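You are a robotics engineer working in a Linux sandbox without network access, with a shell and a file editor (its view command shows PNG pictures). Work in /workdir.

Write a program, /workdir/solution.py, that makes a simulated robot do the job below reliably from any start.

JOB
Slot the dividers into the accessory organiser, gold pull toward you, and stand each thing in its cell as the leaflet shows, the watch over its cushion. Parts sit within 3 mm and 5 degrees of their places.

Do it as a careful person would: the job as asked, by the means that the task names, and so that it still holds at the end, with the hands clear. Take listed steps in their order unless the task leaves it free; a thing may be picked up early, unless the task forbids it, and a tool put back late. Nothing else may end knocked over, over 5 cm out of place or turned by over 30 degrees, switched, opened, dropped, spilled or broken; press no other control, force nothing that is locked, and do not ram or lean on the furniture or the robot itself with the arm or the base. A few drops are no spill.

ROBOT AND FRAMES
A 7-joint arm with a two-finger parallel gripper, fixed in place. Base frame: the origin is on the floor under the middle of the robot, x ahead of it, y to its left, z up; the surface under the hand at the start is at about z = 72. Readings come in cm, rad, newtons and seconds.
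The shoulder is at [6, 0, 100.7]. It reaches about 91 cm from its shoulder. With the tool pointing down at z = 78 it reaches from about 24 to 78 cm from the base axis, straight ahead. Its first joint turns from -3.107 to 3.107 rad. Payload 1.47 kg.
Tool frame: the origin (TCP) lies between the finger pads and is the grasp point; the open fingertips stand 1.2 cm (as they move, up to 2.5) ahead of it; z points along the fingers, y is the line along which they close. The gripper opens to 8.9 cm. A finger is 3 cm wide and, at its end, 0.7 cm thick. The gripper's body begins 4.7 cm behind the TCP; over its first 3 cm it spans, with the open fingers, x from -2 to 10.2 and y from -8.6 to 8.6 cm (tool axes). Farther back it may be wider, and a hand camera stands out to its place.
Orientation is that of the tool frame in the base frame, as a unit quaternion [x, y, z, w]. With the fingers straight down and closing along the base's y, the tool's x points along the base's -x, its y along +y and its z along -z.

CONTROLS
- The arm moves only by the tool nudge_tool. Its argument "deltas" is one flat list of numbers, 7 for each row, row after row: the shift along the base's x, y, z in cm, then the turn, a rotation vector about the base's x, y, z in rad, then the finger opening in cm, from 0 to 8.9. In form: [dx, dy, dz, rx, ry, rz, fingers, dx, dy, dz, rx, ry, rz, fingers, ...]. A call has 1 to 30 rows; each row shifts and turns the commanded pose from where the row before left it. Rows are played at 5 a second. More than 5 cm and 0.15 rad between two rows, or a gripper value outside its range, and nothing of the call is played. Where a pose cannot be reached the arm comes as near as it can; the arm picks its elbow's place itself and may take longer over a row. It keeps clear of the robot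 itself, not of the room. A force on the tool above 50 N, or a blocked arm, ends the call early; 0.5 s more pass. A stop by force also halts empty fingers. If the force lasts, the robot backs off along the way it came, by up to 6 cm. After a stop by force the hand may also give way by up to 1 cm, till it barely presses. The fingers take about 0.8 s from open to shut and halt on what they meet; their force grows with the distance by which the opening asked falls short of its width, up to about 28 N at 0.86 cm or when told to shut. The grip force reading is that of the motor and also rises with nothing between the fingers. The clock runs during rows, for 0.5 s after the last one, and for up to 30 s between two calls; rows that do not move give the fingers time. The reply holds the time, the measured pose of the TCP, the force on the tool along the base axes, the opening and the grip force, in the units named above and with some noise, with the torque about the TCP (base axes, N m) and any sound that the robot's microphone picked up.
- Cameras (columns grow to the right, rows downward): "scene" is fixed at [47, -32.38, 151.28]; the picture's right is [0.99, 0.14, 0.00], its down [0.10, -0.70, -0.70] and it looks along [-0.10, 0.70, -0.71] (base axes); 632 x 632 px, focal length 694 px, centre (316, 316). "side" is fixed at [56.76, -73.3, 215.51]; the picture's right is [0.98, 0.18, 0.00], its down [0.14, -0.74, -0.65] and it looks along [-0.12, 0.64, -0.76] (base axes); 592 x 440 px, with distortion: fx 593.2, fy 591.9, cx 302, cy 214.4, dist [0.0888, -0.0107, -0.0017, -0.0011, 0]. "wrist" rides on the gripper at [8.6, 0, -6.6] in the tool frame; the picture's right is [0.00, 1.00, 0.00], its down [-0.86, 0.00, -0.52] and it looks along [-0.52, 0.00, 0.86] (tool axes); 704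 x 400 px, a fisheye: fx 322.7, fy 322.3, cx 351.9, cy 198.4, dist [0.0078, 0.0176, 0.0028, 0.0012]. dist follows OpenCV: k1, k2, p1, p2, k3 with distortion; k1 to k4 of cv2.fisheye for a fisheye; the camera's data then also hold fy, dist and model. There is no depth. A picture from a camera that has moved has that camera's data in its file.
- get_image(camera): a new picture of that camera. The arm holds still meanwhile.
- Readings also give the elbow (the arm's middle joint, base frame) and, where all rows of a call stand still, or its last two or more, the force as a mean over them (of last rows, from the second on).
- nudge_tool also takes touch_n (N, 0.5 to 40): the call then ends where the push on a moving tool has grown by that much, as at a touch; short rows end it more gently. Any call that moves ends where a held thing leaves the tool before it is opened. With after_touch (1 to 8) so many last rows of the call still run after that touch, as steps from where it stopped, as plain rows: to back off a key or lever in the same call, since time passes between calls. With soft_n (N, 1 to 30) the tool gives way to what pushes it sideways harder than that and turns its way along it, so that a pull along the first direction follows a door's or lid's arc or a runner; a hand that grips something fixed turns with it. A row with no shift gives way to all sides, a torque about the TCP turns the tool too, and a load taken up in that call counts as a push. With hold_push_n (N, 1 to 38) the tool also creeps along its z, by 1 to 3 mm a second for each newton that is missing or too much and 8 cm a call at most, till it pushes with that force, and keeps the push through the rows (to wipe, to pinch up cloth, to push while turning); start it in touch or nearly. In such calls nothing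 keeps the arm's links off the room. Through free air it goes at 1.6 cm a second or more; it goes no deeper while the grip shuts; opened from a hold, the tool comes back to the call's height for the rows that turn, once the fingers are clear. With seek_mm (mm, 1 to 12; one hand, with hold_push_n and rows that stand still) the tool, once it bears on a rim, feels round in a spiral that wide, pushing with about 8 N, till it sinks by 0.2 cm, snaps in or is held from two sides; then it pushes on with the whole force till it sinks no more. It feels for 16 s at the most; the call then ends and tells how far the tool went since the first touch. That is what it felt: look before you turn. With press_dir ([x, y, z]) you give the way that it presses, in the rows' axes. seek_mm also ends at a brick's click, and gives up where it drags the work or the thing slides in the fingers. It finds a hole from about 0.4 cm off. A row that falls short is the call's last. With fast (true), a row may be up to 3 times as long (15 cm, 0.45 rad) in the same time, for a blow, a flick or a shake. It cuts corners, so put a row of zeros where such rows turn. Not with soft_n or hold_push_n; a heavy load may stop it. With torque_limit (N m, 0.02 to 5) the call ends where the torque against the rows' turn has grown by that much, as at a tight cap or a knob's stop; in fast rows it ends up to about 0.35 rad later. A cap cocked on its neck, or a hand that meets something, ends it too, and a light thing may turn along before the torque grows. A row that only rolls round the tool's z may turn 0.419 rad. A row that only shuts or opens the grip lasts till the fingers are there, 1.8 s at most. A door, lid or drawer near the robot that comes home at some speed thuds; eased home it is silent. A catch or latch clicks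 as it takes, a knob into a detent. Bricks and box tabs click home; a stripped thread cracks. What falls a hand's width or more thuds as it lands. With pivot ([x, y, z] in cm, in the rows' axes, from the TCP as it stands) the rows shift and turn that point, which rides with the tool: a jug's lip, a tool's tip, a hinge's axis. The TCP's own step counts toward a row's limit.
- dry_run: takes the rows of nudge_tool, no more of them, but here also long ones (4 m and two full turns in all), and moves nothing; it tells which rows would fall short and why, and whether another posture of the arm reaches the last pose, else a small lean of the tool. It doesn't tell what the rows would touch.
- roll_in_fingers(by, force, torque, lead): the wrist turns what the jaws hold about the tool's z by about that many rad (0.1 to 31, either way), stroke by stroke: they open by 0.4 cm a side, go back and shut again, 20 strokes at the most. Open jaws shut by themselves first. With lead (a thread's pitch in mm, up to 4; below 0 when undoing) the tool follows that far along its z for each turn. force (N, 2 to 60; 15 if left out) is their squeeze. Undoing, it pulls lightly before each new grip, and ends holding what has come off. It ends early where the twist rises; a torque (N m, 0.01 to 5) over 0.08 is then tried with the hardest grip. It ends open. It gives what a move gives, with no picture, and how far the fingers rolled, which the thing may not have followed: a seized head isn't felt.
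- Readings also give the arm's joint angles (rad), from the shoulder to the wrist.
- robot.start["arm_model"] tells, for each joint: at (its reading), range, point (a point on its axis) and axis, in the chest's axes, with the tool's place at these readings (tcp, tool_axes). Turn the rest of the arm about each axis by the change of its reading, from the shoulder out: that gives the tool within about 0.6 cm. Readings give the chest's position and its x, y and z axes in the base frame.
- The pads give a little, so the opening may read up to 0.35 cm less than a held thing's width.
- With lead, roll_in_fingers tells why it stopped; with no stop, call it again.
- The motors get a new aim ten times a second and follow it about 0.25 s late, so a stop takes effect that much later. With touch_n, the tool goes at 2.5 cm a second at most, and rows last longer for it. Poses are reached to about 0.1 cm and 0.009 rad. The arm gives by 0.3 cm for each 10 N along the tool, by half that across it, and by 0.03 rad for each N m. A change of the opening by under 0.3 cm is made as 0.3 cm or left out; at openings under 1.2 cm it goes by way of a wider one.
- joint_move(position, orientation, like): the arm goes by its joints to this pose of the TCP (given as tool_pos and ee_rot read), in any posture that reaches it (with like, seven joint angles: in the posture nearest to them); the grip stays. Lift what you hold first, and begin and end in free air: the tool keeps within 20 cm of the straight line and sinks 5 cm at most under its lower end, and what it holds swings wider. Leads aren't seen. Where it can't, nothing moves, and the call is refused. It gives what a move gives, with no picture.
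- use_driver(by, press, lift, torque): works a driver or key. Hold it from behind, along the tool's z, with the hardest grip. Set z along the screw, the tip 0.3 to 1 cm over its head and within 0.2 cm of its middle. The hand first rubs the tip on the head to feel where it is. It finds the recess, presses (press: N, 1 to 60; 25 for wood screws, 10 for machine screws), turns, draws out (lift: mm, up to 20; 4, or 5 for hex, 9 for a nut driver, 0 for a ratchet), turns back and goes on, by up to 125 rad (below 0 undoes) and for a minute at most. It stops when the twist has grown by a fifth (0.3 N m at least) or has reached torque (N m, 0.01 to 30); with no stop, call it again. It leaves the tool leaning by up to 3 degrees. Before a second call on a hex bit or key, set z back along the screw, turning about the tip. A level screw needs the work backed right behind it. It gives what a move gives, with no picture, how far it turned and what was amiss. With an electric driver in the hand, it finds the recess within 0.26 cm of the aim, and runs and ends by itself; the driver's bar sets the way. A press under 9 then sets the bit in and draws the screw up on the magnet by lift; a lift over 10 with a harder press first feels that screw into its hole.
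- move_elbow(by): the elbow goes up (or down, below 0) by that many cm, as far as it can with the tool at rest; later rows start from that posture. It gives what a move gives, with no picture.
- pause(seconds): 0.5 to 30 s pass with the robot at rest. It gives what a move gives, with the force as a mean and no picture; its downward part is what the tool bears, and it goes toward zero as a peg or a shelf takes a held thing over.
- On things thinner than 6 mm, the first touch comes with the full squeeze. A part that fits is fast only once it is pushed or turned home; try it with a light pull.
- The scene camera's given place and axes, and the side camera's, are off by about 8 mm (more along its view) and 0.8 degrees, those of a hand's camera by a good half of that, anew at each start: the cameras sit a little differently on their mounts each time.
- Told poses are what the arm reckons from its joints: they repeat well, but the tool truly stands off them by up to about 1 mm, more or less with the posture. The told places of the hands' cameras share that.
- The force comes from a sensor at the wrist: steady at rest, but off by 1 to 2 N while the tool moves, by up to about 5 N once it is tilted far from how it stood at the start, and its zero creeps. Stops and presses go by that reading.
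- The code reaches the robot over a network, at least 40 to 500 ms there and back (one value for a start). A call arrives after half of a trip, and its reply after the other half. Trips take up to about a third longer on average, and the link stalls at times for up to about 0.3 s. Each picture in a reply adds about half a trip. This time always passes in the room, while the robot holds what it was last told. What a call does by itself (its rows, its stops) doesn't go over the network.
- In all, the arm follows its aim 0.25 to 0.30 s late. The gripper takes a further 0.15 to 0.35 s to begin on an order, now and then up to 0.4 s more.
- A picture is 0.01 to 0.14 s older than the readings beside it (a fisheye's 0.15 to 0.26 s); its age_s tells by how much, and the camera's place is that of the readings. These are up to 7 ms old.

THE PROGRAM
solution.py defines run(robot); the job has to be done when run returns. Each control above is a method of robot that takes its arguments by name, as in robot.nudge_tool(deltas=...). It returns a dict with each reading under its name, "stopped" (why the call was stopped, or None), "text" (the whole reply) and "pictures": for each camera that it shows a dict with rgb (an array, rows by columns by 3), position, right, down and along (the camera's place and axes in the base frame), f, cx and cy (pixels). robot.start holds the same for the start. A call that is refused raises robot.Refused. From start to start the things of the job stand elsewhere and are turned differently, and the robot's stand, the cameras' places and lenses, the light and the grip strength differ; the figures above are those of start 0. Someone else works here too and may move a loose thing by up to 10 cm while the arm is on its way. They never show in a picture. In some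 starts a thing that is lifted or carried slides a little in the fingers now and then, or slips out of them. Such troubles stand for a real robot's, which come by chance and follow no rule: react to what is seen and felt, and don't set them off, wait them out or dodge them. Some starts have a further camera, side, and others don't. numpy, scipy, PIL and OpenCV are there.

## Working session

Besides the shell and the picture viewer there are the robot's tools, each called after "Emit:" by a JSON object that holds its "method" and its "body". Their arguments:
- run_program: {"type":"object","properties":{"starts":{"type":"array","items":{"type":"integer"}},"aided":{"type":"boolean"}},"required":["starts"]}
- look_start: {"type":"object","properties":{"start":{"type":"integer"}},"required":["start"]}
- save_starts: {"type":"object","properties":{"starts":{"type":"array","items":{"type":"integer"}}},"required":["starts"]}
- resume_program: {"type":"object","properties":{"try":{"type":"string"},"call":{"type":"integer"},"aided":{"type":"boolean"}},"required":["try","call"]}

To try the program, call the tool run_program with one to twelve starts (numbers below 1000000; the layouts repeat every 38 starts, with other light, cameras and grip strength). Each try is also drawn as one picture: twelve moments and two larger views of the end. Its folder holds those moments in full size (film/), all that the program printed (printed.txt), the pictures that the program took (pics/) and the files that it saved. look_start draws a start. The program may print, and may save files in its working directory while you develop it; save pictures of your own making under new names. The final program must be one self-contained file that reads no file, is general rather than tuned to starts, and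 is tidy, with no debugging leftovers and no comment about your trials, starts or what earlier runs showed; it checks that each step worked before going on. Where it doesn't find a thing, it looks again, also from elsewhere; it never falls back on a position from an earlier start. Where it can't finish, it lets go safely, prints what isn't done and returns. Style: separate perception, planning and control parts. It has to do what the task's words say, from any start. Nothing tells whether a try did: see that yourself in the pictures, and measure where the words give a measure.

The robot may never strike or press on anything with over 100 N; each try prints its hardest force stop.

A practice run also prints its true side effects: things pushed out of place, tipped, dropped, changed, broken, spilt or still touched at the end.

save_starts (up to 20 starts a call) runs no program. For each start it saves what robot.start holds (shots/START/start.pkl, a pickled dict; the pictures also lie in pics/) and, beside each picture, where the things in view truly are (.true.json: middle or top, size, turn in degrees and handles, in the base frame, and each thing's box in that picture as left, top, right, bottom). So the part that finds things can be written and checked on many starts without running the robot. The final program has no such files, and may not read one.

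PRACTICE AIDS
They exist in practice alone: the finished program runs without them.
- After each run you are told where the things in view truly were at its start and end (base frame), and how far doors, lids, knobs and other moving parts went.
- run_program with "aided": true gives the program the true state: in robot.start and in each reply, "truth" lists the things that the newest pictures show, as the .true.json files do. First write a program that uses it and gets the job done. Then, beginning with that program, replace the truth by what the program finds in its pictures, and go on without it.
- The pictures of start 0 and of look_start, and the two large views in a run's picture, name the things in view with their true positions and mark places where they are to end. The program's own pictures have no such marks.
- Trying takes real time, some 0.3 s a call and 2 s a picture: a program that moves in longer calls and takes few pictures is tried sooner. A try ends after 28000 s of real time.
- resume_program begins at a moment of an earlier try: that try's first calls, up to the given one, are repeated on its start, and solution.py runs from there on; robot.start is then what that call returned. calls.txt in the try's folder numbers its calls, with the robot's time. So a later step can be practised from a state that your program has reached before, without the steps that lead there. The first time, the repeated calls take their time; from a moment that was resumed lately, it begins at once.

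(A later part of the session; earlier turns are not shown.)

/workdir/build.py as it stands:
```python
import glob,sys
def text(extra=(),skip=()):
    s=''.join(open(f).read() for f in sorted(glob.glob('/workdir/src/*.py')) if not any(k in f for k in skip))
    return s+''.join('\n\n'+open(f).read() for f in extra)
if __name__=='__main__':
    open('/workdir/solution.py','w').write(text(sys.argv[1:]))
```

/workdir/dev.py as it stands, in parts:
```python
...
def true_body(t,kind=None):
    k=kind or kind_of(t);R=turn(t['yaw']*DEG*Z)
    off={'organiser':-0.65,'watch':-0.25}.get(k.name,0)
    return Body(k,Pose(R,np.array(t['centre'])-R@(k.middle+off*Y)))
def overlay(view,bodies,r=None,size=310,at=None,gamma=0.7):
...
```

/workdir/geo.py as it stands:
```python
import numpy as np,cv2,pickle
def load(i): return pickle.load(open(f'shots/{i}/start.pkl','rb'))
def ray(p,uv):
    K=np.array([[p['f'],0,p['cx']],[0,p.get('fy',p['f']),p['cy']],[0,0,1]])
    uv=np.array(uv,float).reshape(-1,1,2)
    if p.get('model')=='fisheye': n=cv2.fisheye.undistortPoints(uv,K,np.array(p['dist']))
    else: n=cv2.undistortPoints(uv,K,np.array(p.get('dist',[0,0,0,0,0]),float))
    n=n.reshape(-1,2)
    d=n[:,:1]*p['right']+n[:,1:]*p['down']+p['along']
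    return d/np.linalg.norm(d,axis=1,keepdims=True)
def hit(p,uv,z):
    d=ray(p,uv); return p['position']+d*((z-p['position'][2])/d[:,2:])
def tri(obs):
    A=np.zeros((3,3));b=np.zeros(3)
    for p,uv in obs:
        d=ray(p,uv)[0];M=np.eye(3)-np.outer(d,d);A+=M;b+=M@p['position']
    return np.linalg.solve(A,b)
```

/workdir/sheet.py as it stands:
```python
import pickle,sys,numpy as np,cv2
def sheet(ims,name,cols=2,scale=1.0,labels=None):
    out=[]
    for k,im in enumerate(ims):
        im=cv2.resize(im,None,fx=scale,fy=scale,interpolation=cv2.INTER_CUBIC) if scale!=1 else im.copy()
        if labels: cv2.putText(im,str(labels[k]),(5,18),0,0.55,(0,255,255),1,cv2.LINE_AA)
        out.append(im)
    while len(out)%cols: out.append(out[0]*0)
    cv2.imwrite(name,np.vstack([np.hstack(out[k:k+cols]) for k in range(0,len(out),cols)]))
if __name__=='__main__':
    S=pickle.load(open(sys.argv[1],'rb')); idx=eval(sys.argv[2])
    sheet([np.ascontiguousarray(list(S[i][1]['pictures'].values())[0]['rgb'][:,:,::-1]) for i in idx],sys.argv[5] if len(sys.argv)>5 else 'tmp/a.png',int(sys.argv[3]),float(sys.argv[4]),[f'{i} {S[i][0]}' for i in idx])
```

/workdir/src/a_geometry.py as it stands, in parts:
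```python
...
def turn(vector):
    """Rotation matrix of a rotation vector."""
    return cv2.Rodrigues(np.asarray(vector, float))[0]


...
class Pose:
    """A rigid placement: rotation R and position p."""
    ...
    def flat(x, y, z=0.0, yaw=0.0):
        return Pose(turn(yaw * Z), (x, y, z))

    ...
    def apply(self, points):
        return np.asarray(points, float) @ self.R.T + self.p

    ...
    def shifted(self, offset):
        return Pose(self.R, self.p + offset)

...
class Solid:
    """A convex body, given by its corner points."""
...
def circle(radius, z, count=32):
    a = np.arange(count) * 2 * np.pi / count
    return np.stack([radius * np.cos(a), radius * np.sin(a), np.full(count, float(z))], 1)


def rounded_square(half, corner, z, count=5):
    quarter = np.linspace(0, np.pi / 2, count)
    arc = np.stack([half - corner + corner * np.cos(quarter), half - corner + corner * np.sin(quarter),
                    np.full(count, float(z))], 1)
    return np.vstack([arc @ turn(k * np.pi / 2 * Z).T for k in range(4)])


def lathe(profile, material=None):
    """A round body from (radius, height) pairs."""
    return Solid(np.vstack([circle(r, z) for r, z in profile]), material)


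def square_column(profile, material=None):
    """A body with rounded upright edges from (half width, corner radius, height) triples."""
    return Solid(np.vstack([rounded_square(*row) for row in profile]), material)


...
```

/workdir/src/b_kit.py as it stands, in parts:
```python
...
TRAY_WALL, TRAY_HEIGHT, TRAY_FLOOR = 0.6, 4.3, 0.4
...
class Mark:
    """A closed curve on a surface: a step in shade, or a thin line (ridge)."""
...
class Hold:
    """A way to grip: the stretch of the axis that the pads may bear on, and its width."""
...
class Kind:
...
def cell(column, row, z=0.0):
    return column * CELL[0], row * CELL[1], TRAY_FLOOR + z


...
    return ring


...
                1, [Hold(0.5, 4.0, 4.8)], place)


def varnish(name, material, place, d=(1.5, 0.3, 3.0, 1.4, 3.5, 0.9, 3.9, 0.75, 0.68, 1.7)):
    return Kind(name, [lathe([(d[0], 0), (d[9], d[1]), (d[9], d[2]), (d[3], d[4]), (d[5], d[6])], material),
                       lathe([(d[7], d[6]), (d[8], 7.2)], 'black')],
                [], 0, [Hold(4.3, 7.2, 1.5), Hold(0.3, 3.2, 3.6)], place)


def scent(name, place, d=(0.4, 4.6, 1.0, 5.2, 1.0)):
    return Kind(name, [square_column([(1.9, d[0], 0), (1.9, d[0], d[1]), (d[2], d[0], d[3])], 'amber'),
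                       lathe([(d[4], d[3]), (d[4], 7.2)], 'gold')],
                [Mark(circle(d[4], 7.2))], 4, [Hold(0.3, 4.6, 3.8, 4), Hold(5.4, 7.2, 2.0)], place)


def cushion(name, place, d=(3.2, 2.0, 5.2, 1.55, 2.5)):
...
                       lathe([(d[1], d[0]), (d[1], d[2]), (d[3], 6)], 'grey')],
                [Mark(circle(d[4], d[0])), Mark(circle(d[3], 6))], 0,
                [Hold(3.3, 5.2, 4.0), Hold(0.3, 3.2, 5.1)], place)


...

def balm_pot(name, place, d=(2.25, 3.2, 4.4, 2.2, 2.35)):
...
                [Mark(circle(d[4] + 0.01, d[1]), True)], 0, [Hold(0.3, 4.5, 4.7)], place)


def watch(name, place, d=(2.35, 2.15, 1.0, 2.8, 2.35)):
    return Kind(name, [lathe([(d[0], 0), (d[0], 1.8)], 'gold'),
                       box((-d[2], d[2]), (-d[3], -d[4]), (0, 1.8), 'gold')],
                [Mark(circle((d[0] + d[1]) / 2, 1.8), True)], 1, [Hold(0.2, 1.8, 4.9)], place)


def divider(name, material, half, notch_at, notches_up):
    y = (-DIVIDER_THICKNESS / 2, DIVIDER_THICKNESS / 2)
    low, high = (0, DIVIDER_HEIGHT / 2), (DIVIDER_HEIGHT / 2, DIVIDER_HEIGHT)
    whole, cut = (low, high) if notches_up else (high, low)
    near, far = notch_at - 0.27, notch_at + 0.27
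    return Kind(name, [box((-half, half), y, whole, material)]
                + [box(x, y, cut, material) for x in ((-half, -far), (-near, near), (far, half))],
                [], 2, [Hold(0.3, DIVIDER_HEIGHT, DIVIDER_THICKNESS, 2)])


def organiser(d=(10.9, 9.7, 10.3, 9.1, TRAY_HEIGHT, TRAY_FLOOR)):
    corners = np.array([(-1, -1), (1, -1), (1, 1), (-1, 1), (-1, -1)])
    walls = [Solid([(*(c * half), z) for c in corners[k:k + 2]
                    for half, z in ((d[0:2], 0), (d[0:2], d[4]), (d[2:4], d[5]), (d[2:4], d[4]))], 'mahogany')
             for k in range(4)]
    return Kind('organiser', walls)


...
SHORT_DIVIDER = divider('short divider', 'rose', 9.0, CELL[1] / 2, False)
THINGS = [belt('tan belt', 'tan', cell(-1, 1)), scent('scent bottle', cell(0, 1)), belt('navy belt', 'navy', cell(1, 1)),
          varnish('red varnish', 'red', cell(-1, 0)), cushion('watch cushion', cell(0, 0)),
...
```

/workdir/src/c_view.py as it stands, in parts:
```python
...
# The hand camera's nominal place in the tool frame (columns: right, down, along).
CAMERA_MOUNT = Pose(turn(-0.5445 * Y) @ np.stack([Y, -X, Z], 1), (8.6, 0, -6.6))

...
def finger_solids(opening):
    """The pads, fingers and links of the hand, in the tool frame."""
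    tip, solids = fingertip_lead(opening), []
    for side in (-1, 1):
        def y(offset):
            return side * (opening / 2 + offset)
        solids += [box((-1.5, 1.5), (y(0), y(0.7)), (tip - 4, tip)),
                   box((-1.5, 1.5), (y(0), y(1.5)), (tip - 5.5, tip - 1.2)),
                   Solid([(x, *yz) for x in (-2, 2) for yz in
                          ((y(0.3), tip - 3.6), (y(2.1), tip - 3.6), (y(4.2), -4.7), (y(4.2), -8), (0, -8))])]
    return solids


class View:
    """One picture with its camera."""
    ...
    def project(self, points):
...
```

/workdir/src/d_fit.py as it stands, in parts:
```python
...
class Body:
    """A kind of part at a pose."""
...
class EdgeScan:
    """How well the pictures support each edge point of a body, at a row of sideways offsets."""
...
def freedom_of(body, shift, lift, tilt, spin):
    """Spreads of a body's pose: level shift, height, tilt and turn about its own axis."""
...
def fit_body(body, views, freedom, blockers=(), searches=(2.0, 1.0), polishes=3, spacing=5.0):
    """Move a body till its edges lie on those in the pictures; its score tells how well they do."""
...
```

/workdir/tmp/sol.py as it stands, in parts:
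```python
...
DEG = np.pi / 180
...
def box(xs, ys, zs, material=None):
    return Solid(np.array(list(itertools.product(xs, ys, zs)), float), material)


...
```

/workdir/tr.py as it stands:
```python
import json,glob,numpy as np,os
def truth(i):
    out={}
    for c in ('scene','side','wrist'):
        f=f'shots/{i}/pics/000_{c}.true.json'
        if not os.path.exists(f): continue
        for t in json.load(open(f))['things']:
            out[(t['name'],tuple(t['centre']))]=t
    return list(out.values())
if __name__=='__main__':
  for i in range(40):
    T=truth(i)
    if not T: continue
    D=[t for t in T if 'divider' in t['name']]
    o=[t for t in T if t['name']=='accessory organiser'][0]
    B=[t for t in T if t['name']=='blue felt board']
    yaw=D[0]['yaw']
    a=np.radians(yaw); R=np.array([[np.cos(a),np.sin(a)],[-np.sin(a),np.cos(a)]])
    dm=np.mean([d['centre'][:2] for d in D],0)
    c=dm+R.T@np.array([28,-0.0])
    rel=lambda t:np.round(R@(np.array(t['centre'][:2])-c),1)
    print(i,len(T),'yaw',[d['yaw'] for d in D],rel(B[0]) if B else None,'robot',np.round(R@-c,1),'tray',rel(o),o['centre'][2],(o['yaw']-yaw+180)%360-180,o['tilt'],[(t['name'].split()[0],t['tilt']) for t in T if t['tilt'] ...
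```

View /workdir/tmp/a.png

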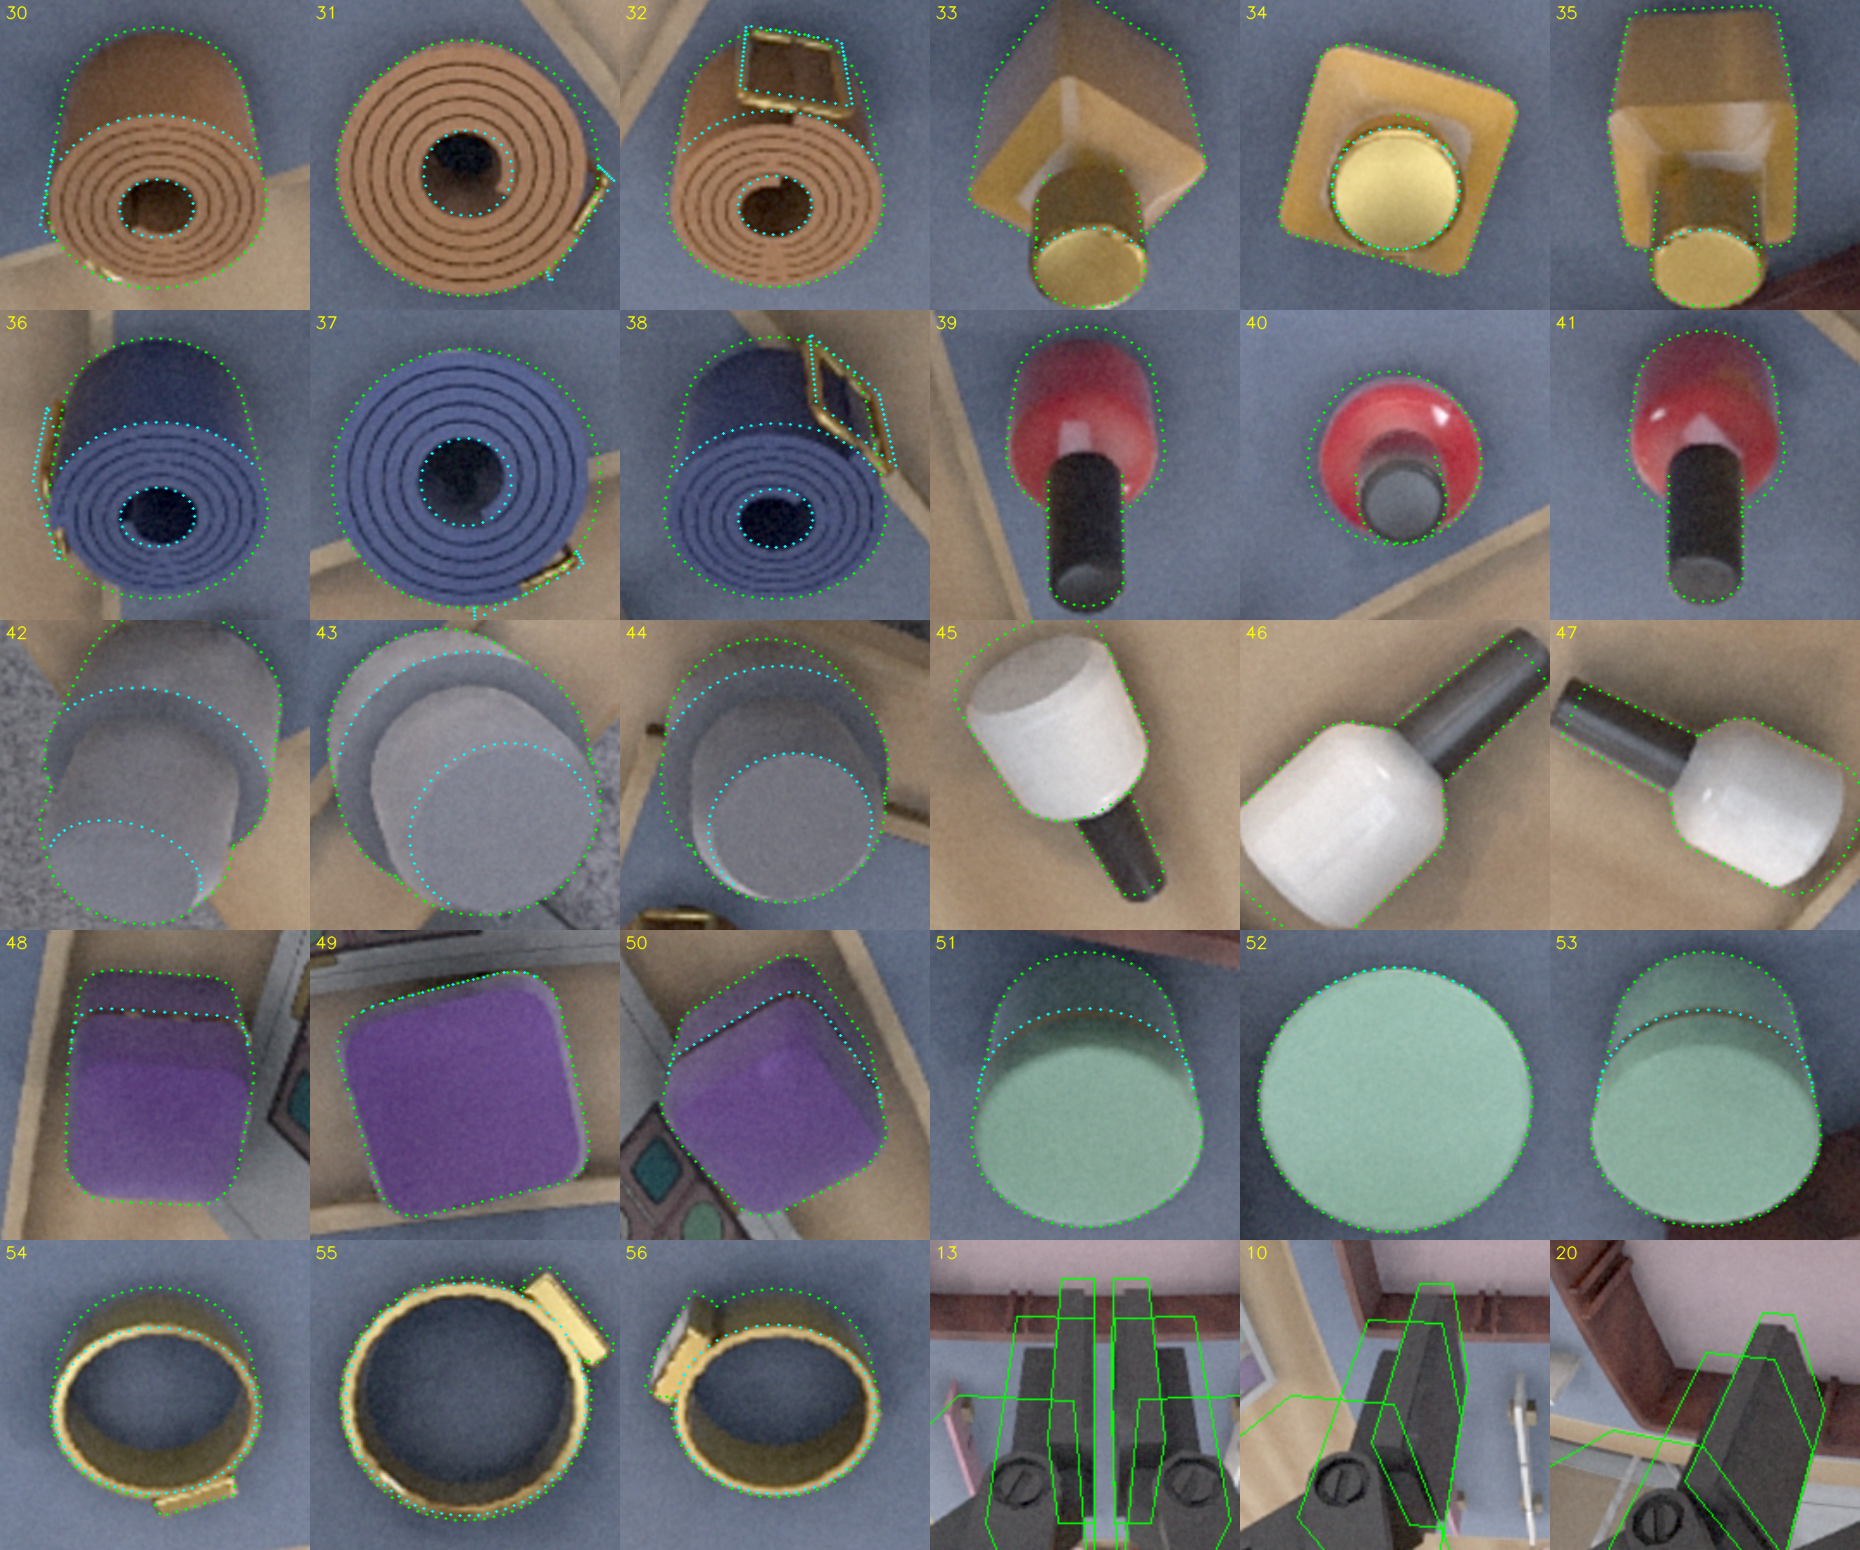

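```bash
cd /workdir; python3 - <<'E'
s=open('src/b_kit.py').read()
a=s.index('def belt');b=s.index('def varnish')
s=s[:a]+'''def spiral(first, last, z):
    """One turn about the axis, from the +x side round to it, with a changing radius."""
    ring = circle(1, z, 48)
    ring[:, :2] *= np.linspace(first, last, len(ring))[:, None]
    return ring


def belt(name, material, place, d=(2.1, 2.35, 0.6, 0.85, 2.35, 1.15, 0.3, 3.6)):
    buckle = np.array([[d[4], -d[5], d[6]], [d[4], d[5], d[6]], [d[4], d[5], d[7]], [d[4], -d[5], d[7]]])
    return Kind(name, [Solid(np.vstack([spiral(d[0], d[1], z) for z in (0, 4)]), material)],
                [Mark(spiral(d[0], d[1], 4)), Mark(spiral(d[2], d[3], 4)), Mark(buckle, True)],
                1, [Hold(0.5, 4.0, 4.8)], place)


'''+s[b:]
s=s.replace('''d=(1.6, 0.3, 3.2, 1.5, 3.7, 0.9, 4.1, 0.8, 0.7)):
    return Kind(name, [lathe([(d[0], 0), (1.8, d[1]), (1.8, d[2]),''','''d=(1.5, 0.3, 3.0, 1.4, 3.5, 0.9, 3.9, 0.75, 0.68, 1.7)):
    return Kind(name, [lathe([(d[0], 0), (d[9], d[1]), (d[9], d[2]),''')
s=s.replace('''d=(3.2, 2.0, 5.2, 1.55)):
    return Kind(name, [lathe([(2.55, 0), (2.55, d[0])], 'grey'),''','''d=(3.2, 2.0, 5.2, 1.55, 2.5)):
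    return Kind(name, [lathe([(d[4], 0), (d[4], d[0])], 'grey'),''').replace('Mark(circle(2.55, d[0]))','Mark(circle(d[4], d[0]))')
s=s.replace('''d=(2.25, 3.0, 4.4, 2.2)):
    return Kind(name, [lathe([(d[0], 0), (2.35, d[1]), (2.35, d[2]), (d[3], 4.6)], 'green')],
                [Mark(circle(2.36, d[1]), True)]''','''d=(2.25, 3.2, 4.4, 2.2, 2.35)):
    return Kind(name, [lathe([(d[0], 0), (d[4], d[1]), (d[4], d[2]), (d[3], 4.6)], 'green')],
                [Mark(circle(d[4] + 0.01, d[1]), True)]''')
s=s.replace('d=(2.45, 2.25, 1.0, 2.95, 2.4)','d=(2.35, 2.15, 1.0, 2.8, 2.35)')
open('src/b_kit.py','w').write(s)
E
cat > t2.py <<'E'
from dev import *
from tr import truth
import inspect
S=pickle.load(open('runs/007_start14/shots.pkl','rb'))
h,B=pickle.load(open('tmp/B.pkl','rb'))
V=[View(r['pictures']['wrist'],r['width'],h) for _,r in S]
def dims(make,d,cases,steps=(0.15,0.08,0.04,0.02),fixed=()):
    d=np.array(d,float);poses=[c[0] for c in cases]
    def sc(d,upd=False):
        k=make(tuple(d));tot=0
        for i,(p,vs,fr) in enumerate(cases):
            b=Body(k,poses[i]);f=fit_body(b,vs,freedom_of(b,*fr),searches=(),polishes=1,spacing=3)
            if upd: poses[i]=f.pose
            e=EdgeScan(f,vs,(),1.0,2,3);s=e.sharp[:,2];m=e.sharp.max(1)
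            tot+=np.mean((s/(m+0.03))**2)
        return tot/len(cases)
    for st in steps:
        for rep in range(3):
            sc(d,True);best=sc(d);ch=False
            for j in range(len(d)):
                if j in fixed: continue
                for sg in (1,-1):
                    e=d.copy();e[j]+=sg*st;s=sc(e)
                    if s>best: best,d,ch=s,e,True;break
            if not ch: break
    print(make(tuple(d)).name,d.round(2).tolist(),round(best,3),[(p.p.round(2).tolist(),round(p.yaw/DEG,1),round(p.tilt/DEG,1)) for p in poses])
    return [Body(make(tuple(d)),p) for p in poses]
D=lambda f:inspect.signature(f).parameters['d'].default
up=lambda k,z:(Pose.flat(*B[k].p[:2],z,B[k].yaw),V[k:k+3],(.3,0,0,.1))
fr=lambda k:(B[k],V[k:k+3],(.3,.3,.1,.1))
out=[]
if __name__=='__main__':
  for f,args,cases,ks in [(belt,('b','tan',0),[up(30,72.92),up(36,72.92)],(30,36)),(varnish,('v','red',0),[up(39,72.92),(B[45].shifted(B[45].R[:,2]*.3),)+fr(45)[1:]],(39,45)),(scent,('s',0),[up(33,72.92)],(33,)),(cushion,('c',0),[fr(42)],(42,)),
    (ring_case,('r','purple',0),[up(48,72.0)],(48,)),(balm_pot,('p',0),[up(51,72.92)],(51,)),(watch,('w',0),[up(54,72.92)],(54,))]:
    bs=dims(lambda d:f(*args,d=d),D(f),cases,steps=(0.1,0.05,0.02))
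    for b,k in zip(bs,ks): out+=[overlay(V[k+j],[b],70,250) for j in range(3)]
  sheet(out,'tmp/a.png',6)
  t=true_body([t for t in truth(14) if 'organ' in t['name']][0])
  b=dims(lambda d:organiser(d),D(organiser),[(Pose.flat(*t.pose.p[:2],72.92,t.pose.yaw),V[:9]+V[15:24],(.3,.1,0,.02))],steps=(0.05,0.02))
  f=fit_body(t,V[15:24],freedom_of(t,.3,.3,.01,.02));print(f.pose.p,f.pose.yaw/DEG,f.pose.tilt/DEG,f.score,t.pose.p)
  for vs in (V[:5],V[5:9],V[15:18],V[18:20],V[20:22],V[9:10]):
    f=fit_body(t,vs,freedom_of(t,.3,.3,0,.02));print(f.pose.p,round(f.pose.yaw/DEG,2),round(f.score,2))
E
time python3 t2.py
```

```text
b [2.11, 2.39, 0.61, 0.89, 2.27, 1.1, 0.27, 3.57] 0.646 [([54.51, 4.45, 72.92], np.float64(-113.8), np.float64(0.0)), ([35.69, 14.76, 72.92], np.float64(-128.1), np.float64(0.0))]
v [1.38, 0.24, 2.84, 1.32, 3.4, 0.77, 3.82, 0.77, 0.66, 1.72] 0.764 [([43.21, 10.11, 72.92], np.float64(-125.0), np.float64(0.0)), ([66.74, 8.61, 73.98], np.float64(-149.4), np.float64(95.9))]
s [0.47, 4.5, 1.14, 5.29, 1.07] 0.697 [([41.09, 22.68, 72.92], np.float64(16.6), np.float64(0.0))]
c [3.19, 1.9, 5.35, 1.5, 2.53] 0.613 [([48.77, -2.06, 72.75], np.float64(-104.8), np.float64(15.7))]
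r [0.72, 1.8, 0.3, 3.8, 1.65, 2.48] 0.718 [([57.2, 41.23, 72.0], np.float64(-127.2), np.float64(0.0))]
p [2.15, 3.35, 4.63, 2.3, 2.35] 0.625 [([47.9, 33.58, 72.92], np.float64(54.0), np.float64(0.0))]
w [2.43, 2.1, 0.95, 2.88, 2.28] 0.653 [([63.25, 18.1, 72.92], np.float64(56.0), np.float64(0.0))]
organiser [10.9, 9.68, 10.35, 9.1, 4.18, 0.43] 0.568 [([32.87, 39.96, 73.03], np.float64(-44.8), np.float64(0.0))]
[32.87 39.97 72.91] -44.84645040168563 0.0808054834070479 0.5766660845085451 [32.86 39.96 72.85]
[32.88 39.96 72.91] -44.83 0.55
[32.87 39.96 72.87] -44.8 0.58
[32.88 39.96 72.89] -44.83 0.62
[32.84 39.97 72.89] -44.76 0.56
[32.86 39.95 72.92] -44.84 0.53
[32.75 39.75 72.34] -44.83 0.56
real	0m33.755s
user	0m33.233s
sys	0m0.688s
```

View /workdir/tmp/a.png

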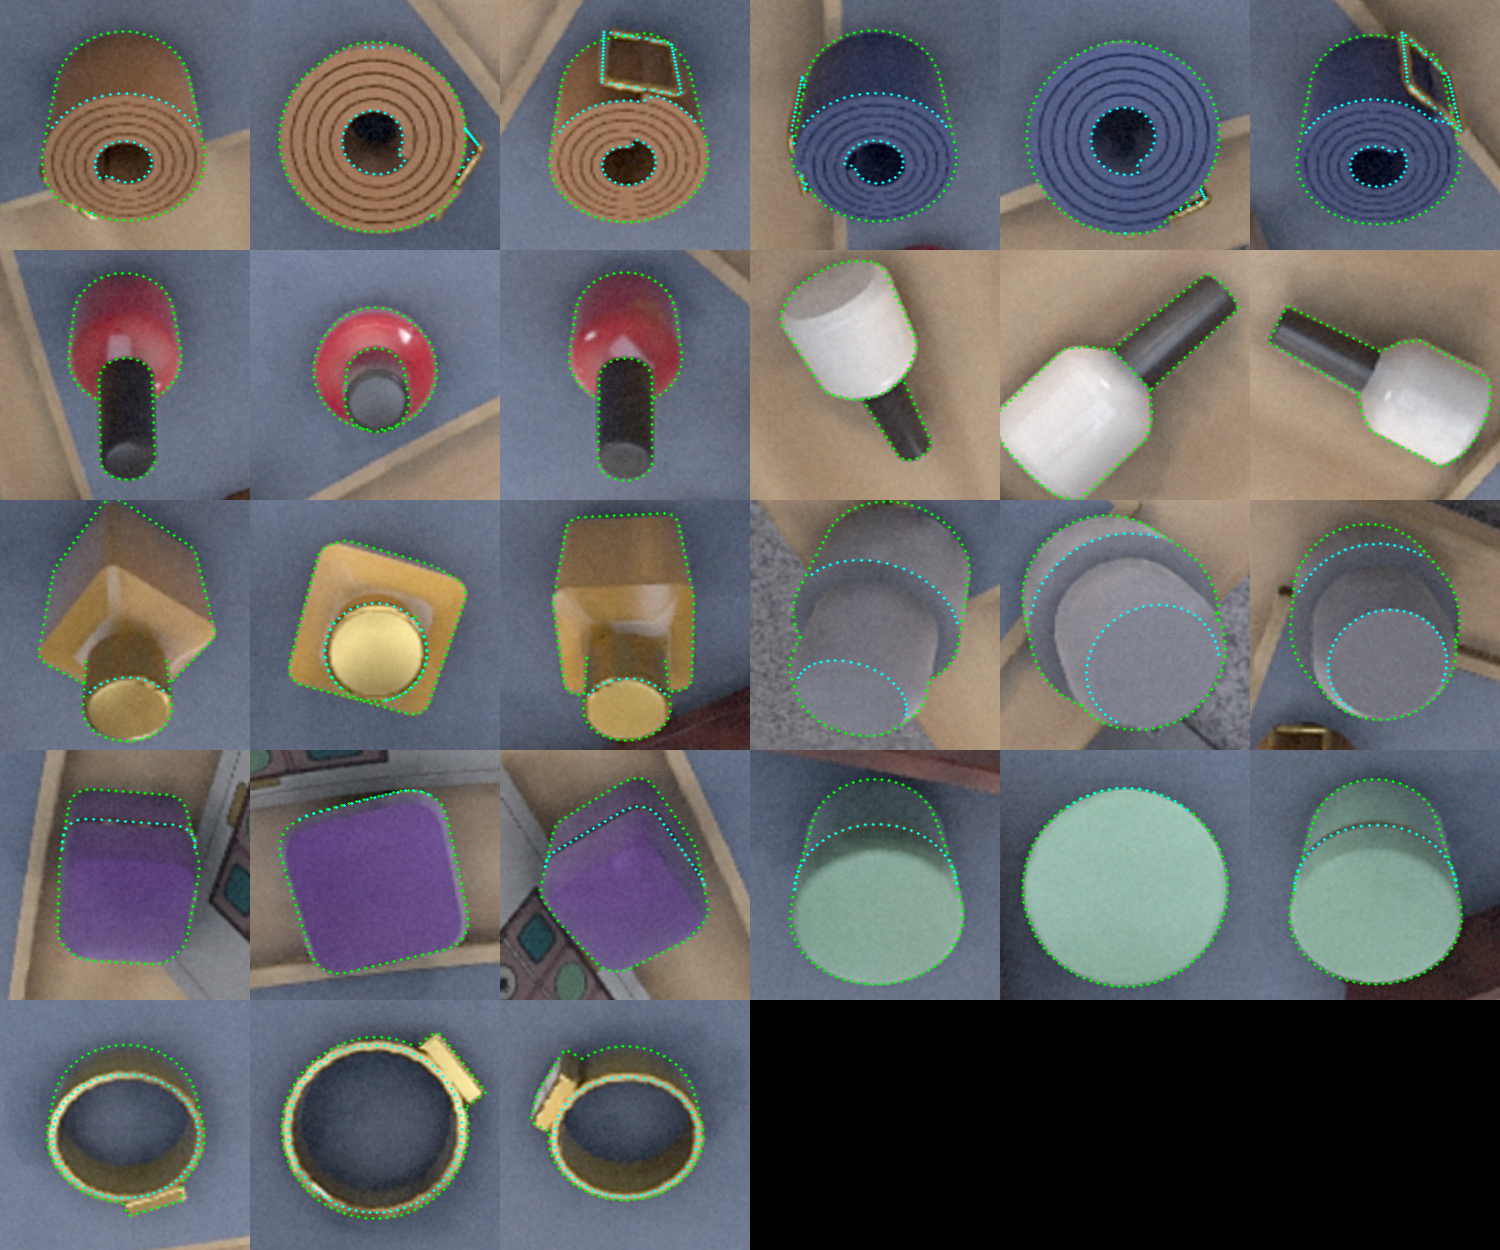

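```bash
cd /workdir; df -h . | tail -1; python3 - <<'E'
s=open('src/b_kit.py').read()
a=s.index('def belt');b=s.index('def divider')
s=s[:a]+'''def belt(name, material, place):
    buckle = np.array([(2.27, y, z) for y, z in ((-1.1, 0.3), (1.1, 0.3), (1.1, 3.6), (-1.1, 3.6))])
    return Kind(name, [Solid(np.vstack([spiral(2.11, 2.39, z) for z in (0, 4)]), material)],
                [Mark(spiral(2.11, 2.39, 4)), Mark(spiral(0.61, 0.89, 4)), Mark(buckle, ridge=True)],
                1, [Hold(0.5, 4.0, 4.8)], place)


def varnish(name, material, place):
    return Kind(name, [lathe([(1.4, 0), (1.72, 0.24), (1.72, 2.85), (1.32, 3.4), (0.77, 3.82)], material),
                       lathe([(0.77, 3.82), (0.66, 7.2)], 'black')],
                [], 0, [Hold(4.0, 7.2, 1.5), Hold(0.3, 2.9, 3.45)], place)


def scent_bottle(name, place):
    return Kind(name, [square_column([(1.9, 0.47, 0), (1.9, 0.47, 4.5), (1.14, 0.47, 5.3)], 'amber'),
                       lathe([(1.07, 5.3), (1.07, 7.2)], 'gold')],
                [Mark(circle(1.07, 7.2))], 4, [Hold(0.3, 4.5, 3.8, 4)], place)


def cushion(name, place):
    return Kind(name, [lathe([(2.53, 0), (2.53, 3.2)], 'grey'), lathe([(1.9, 3.2), (1.9, 5.35), (1.5, 6)], 'grey')],
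                [Mark(circle(2.53, 3.2)), Mark(circle(1.5, 6))], 0,
                [Hold(3.3, 5.35, 3.8), Hold(0.3, 3.2, 5.05)], place)


def ring_case(name, material, place):
    shell = square_column([(1.8, 0.72, 0), (2, 0.72, 0.3), (2, 0.72, 3.8), (1.65, 0.72, 4.6)], material)
    return Kind(name, [shell], [Mark(rounded_square(2.02, 0.72, 2.48), ridge=True)], 4, [Hold(0.3, 4.1, 4.0, 4)], place)


def balm_pot(name, place):
    return Kind(name, [lathe([(2.15, 0), (2.35, 3.35), (2.35, 4.6)], 'green')],
                [Mark(circle(2.36, 3.35), ridge=True)], 0, [Hold(0.3, 4.6, 4.7)], place)


def watch(name, place):
    return Kind(name, [lathe([(2.42, 0), (2.42, 1.8)], 'gold'), box((-0.95, 0.95), (-2.88, -2.3), (0, 1.8), 'gold')],
                [Mark(circle(2.27, 1.8), ridge=True)], 1, [Hold(0.2, 1.8, 4.85)], place)


'''+s[b:]
s=s.replace("scent('scent bottle', cell(0, 1)), belt('navy belt', 'navy', cell(1, 1)),","scent_bottle('scent bottle', cell(0, 1)),\n          belt('navy belt', 'navy', cell(1, 1)),")
s=s.replace("d=(10.9, 9.7, 10.3, 9.1, TRAY_HEIGHT, TRAY_FLOOR)","d=(10.9, 9.69, 10.33, 9.11, TRAY_HEIGHT - 0.05, TRAY_FLOOR + 0.08)")
open('src/b_kit.py','w').write(s)
s=open('src/c_view.py').read()
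s=s.replace("turn(-0.5445 * Y) @ np.stack([Y, -X, Z], 1), (8.6, 0, -6.6))","turn(-0.5435 * Y) @ np.stack([Y, -X, Z], 1), (8.64, -0.03, -6.65))")
a=s.index('        solids += [box((-1.5');b=s.index('    return solids')
s=s[:a]+'''        solids += [box((-1.5, 1.5), (y(0), y(0.7)), (tip - 4, tip)),
                   box((-1.3, 1.3), (y(0), y(1.4)), (tip - 5.5, tip - 1.8)),
                   Solid([(x, *yz) for x in (-1.6, 1.6) for yz in
                          ((y(0.5), tip - 4.0), (y(2.0), tip - 4.0), (y(4.2), -5.5), (y(4.2), -8), (0, -8))])]
'''+s[b:]
open('src/c_view.py','w').write(s)
E
cat > t3.py <<'E'
from dev import *
import geo
S=pickle.load(open('runs/007_start14/shots.pkl','rb'))
h,B=pickle.load(open('tmp/B.pkl','rb'))
V=[View(r['pictures']['wrist'],r['width'],h) for _,r in S]
ims=[]
for k in (13,11,10,20):
    im=np.ascontiguousarray(V[k].rgb[:,:,::-1]);im=(255*(im/255.)**0.5).astype('u1');im=cv2.resize(im,None,fx=2,fy=2)
    for s in finger_solids(V[k].opening): cv2.polylines(im,[cv2.convexHull((2*V[k].project(V[k].tool.apply(s.points))).round().astype('i4'))],True,(0,255,0))
    x=int(704-V[k].opening*45);ims.append(im[440:800,x-180:x+180])
for i in (2,4,7,9,8,6,11,5):
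    s=geo.load(i);v=View(s['pictures']['scene']);T=Pose(Rotation.from_quat(s['ee_rot']).as_matrix(),s['tool_pos'])
    c=v.project(T.apply([0,0,-8]));f=2.0;o=c-90
    im=cv2.warpAffine((255*(v.rgb[:,:,::-1]/255.)**0.7).astype('u1'),np.array([[f,0,-o[0]*f],[0,f,-o[1]*f]]),(360,360),flags=cv2.INTER_CUBIC)
    for so in finger_solids(8.9)+[box((6.5,10.2),(-2.5,2.5),(-8.5,-4.7)),lathe([(4.5,-7),(4.5,-25)])]:
        cv2.polylines(im,[cv2.convexHull(((v.project(T.apply(so.points))-o)*f).round().astype('i4'))],True,(0,255,0))
    ims.append(im)
sheet(ims,'tmp/a.png',4)
E
python3 t3.py
```

```text
/dev/vda        252G  1.7G   80G   3% /
```

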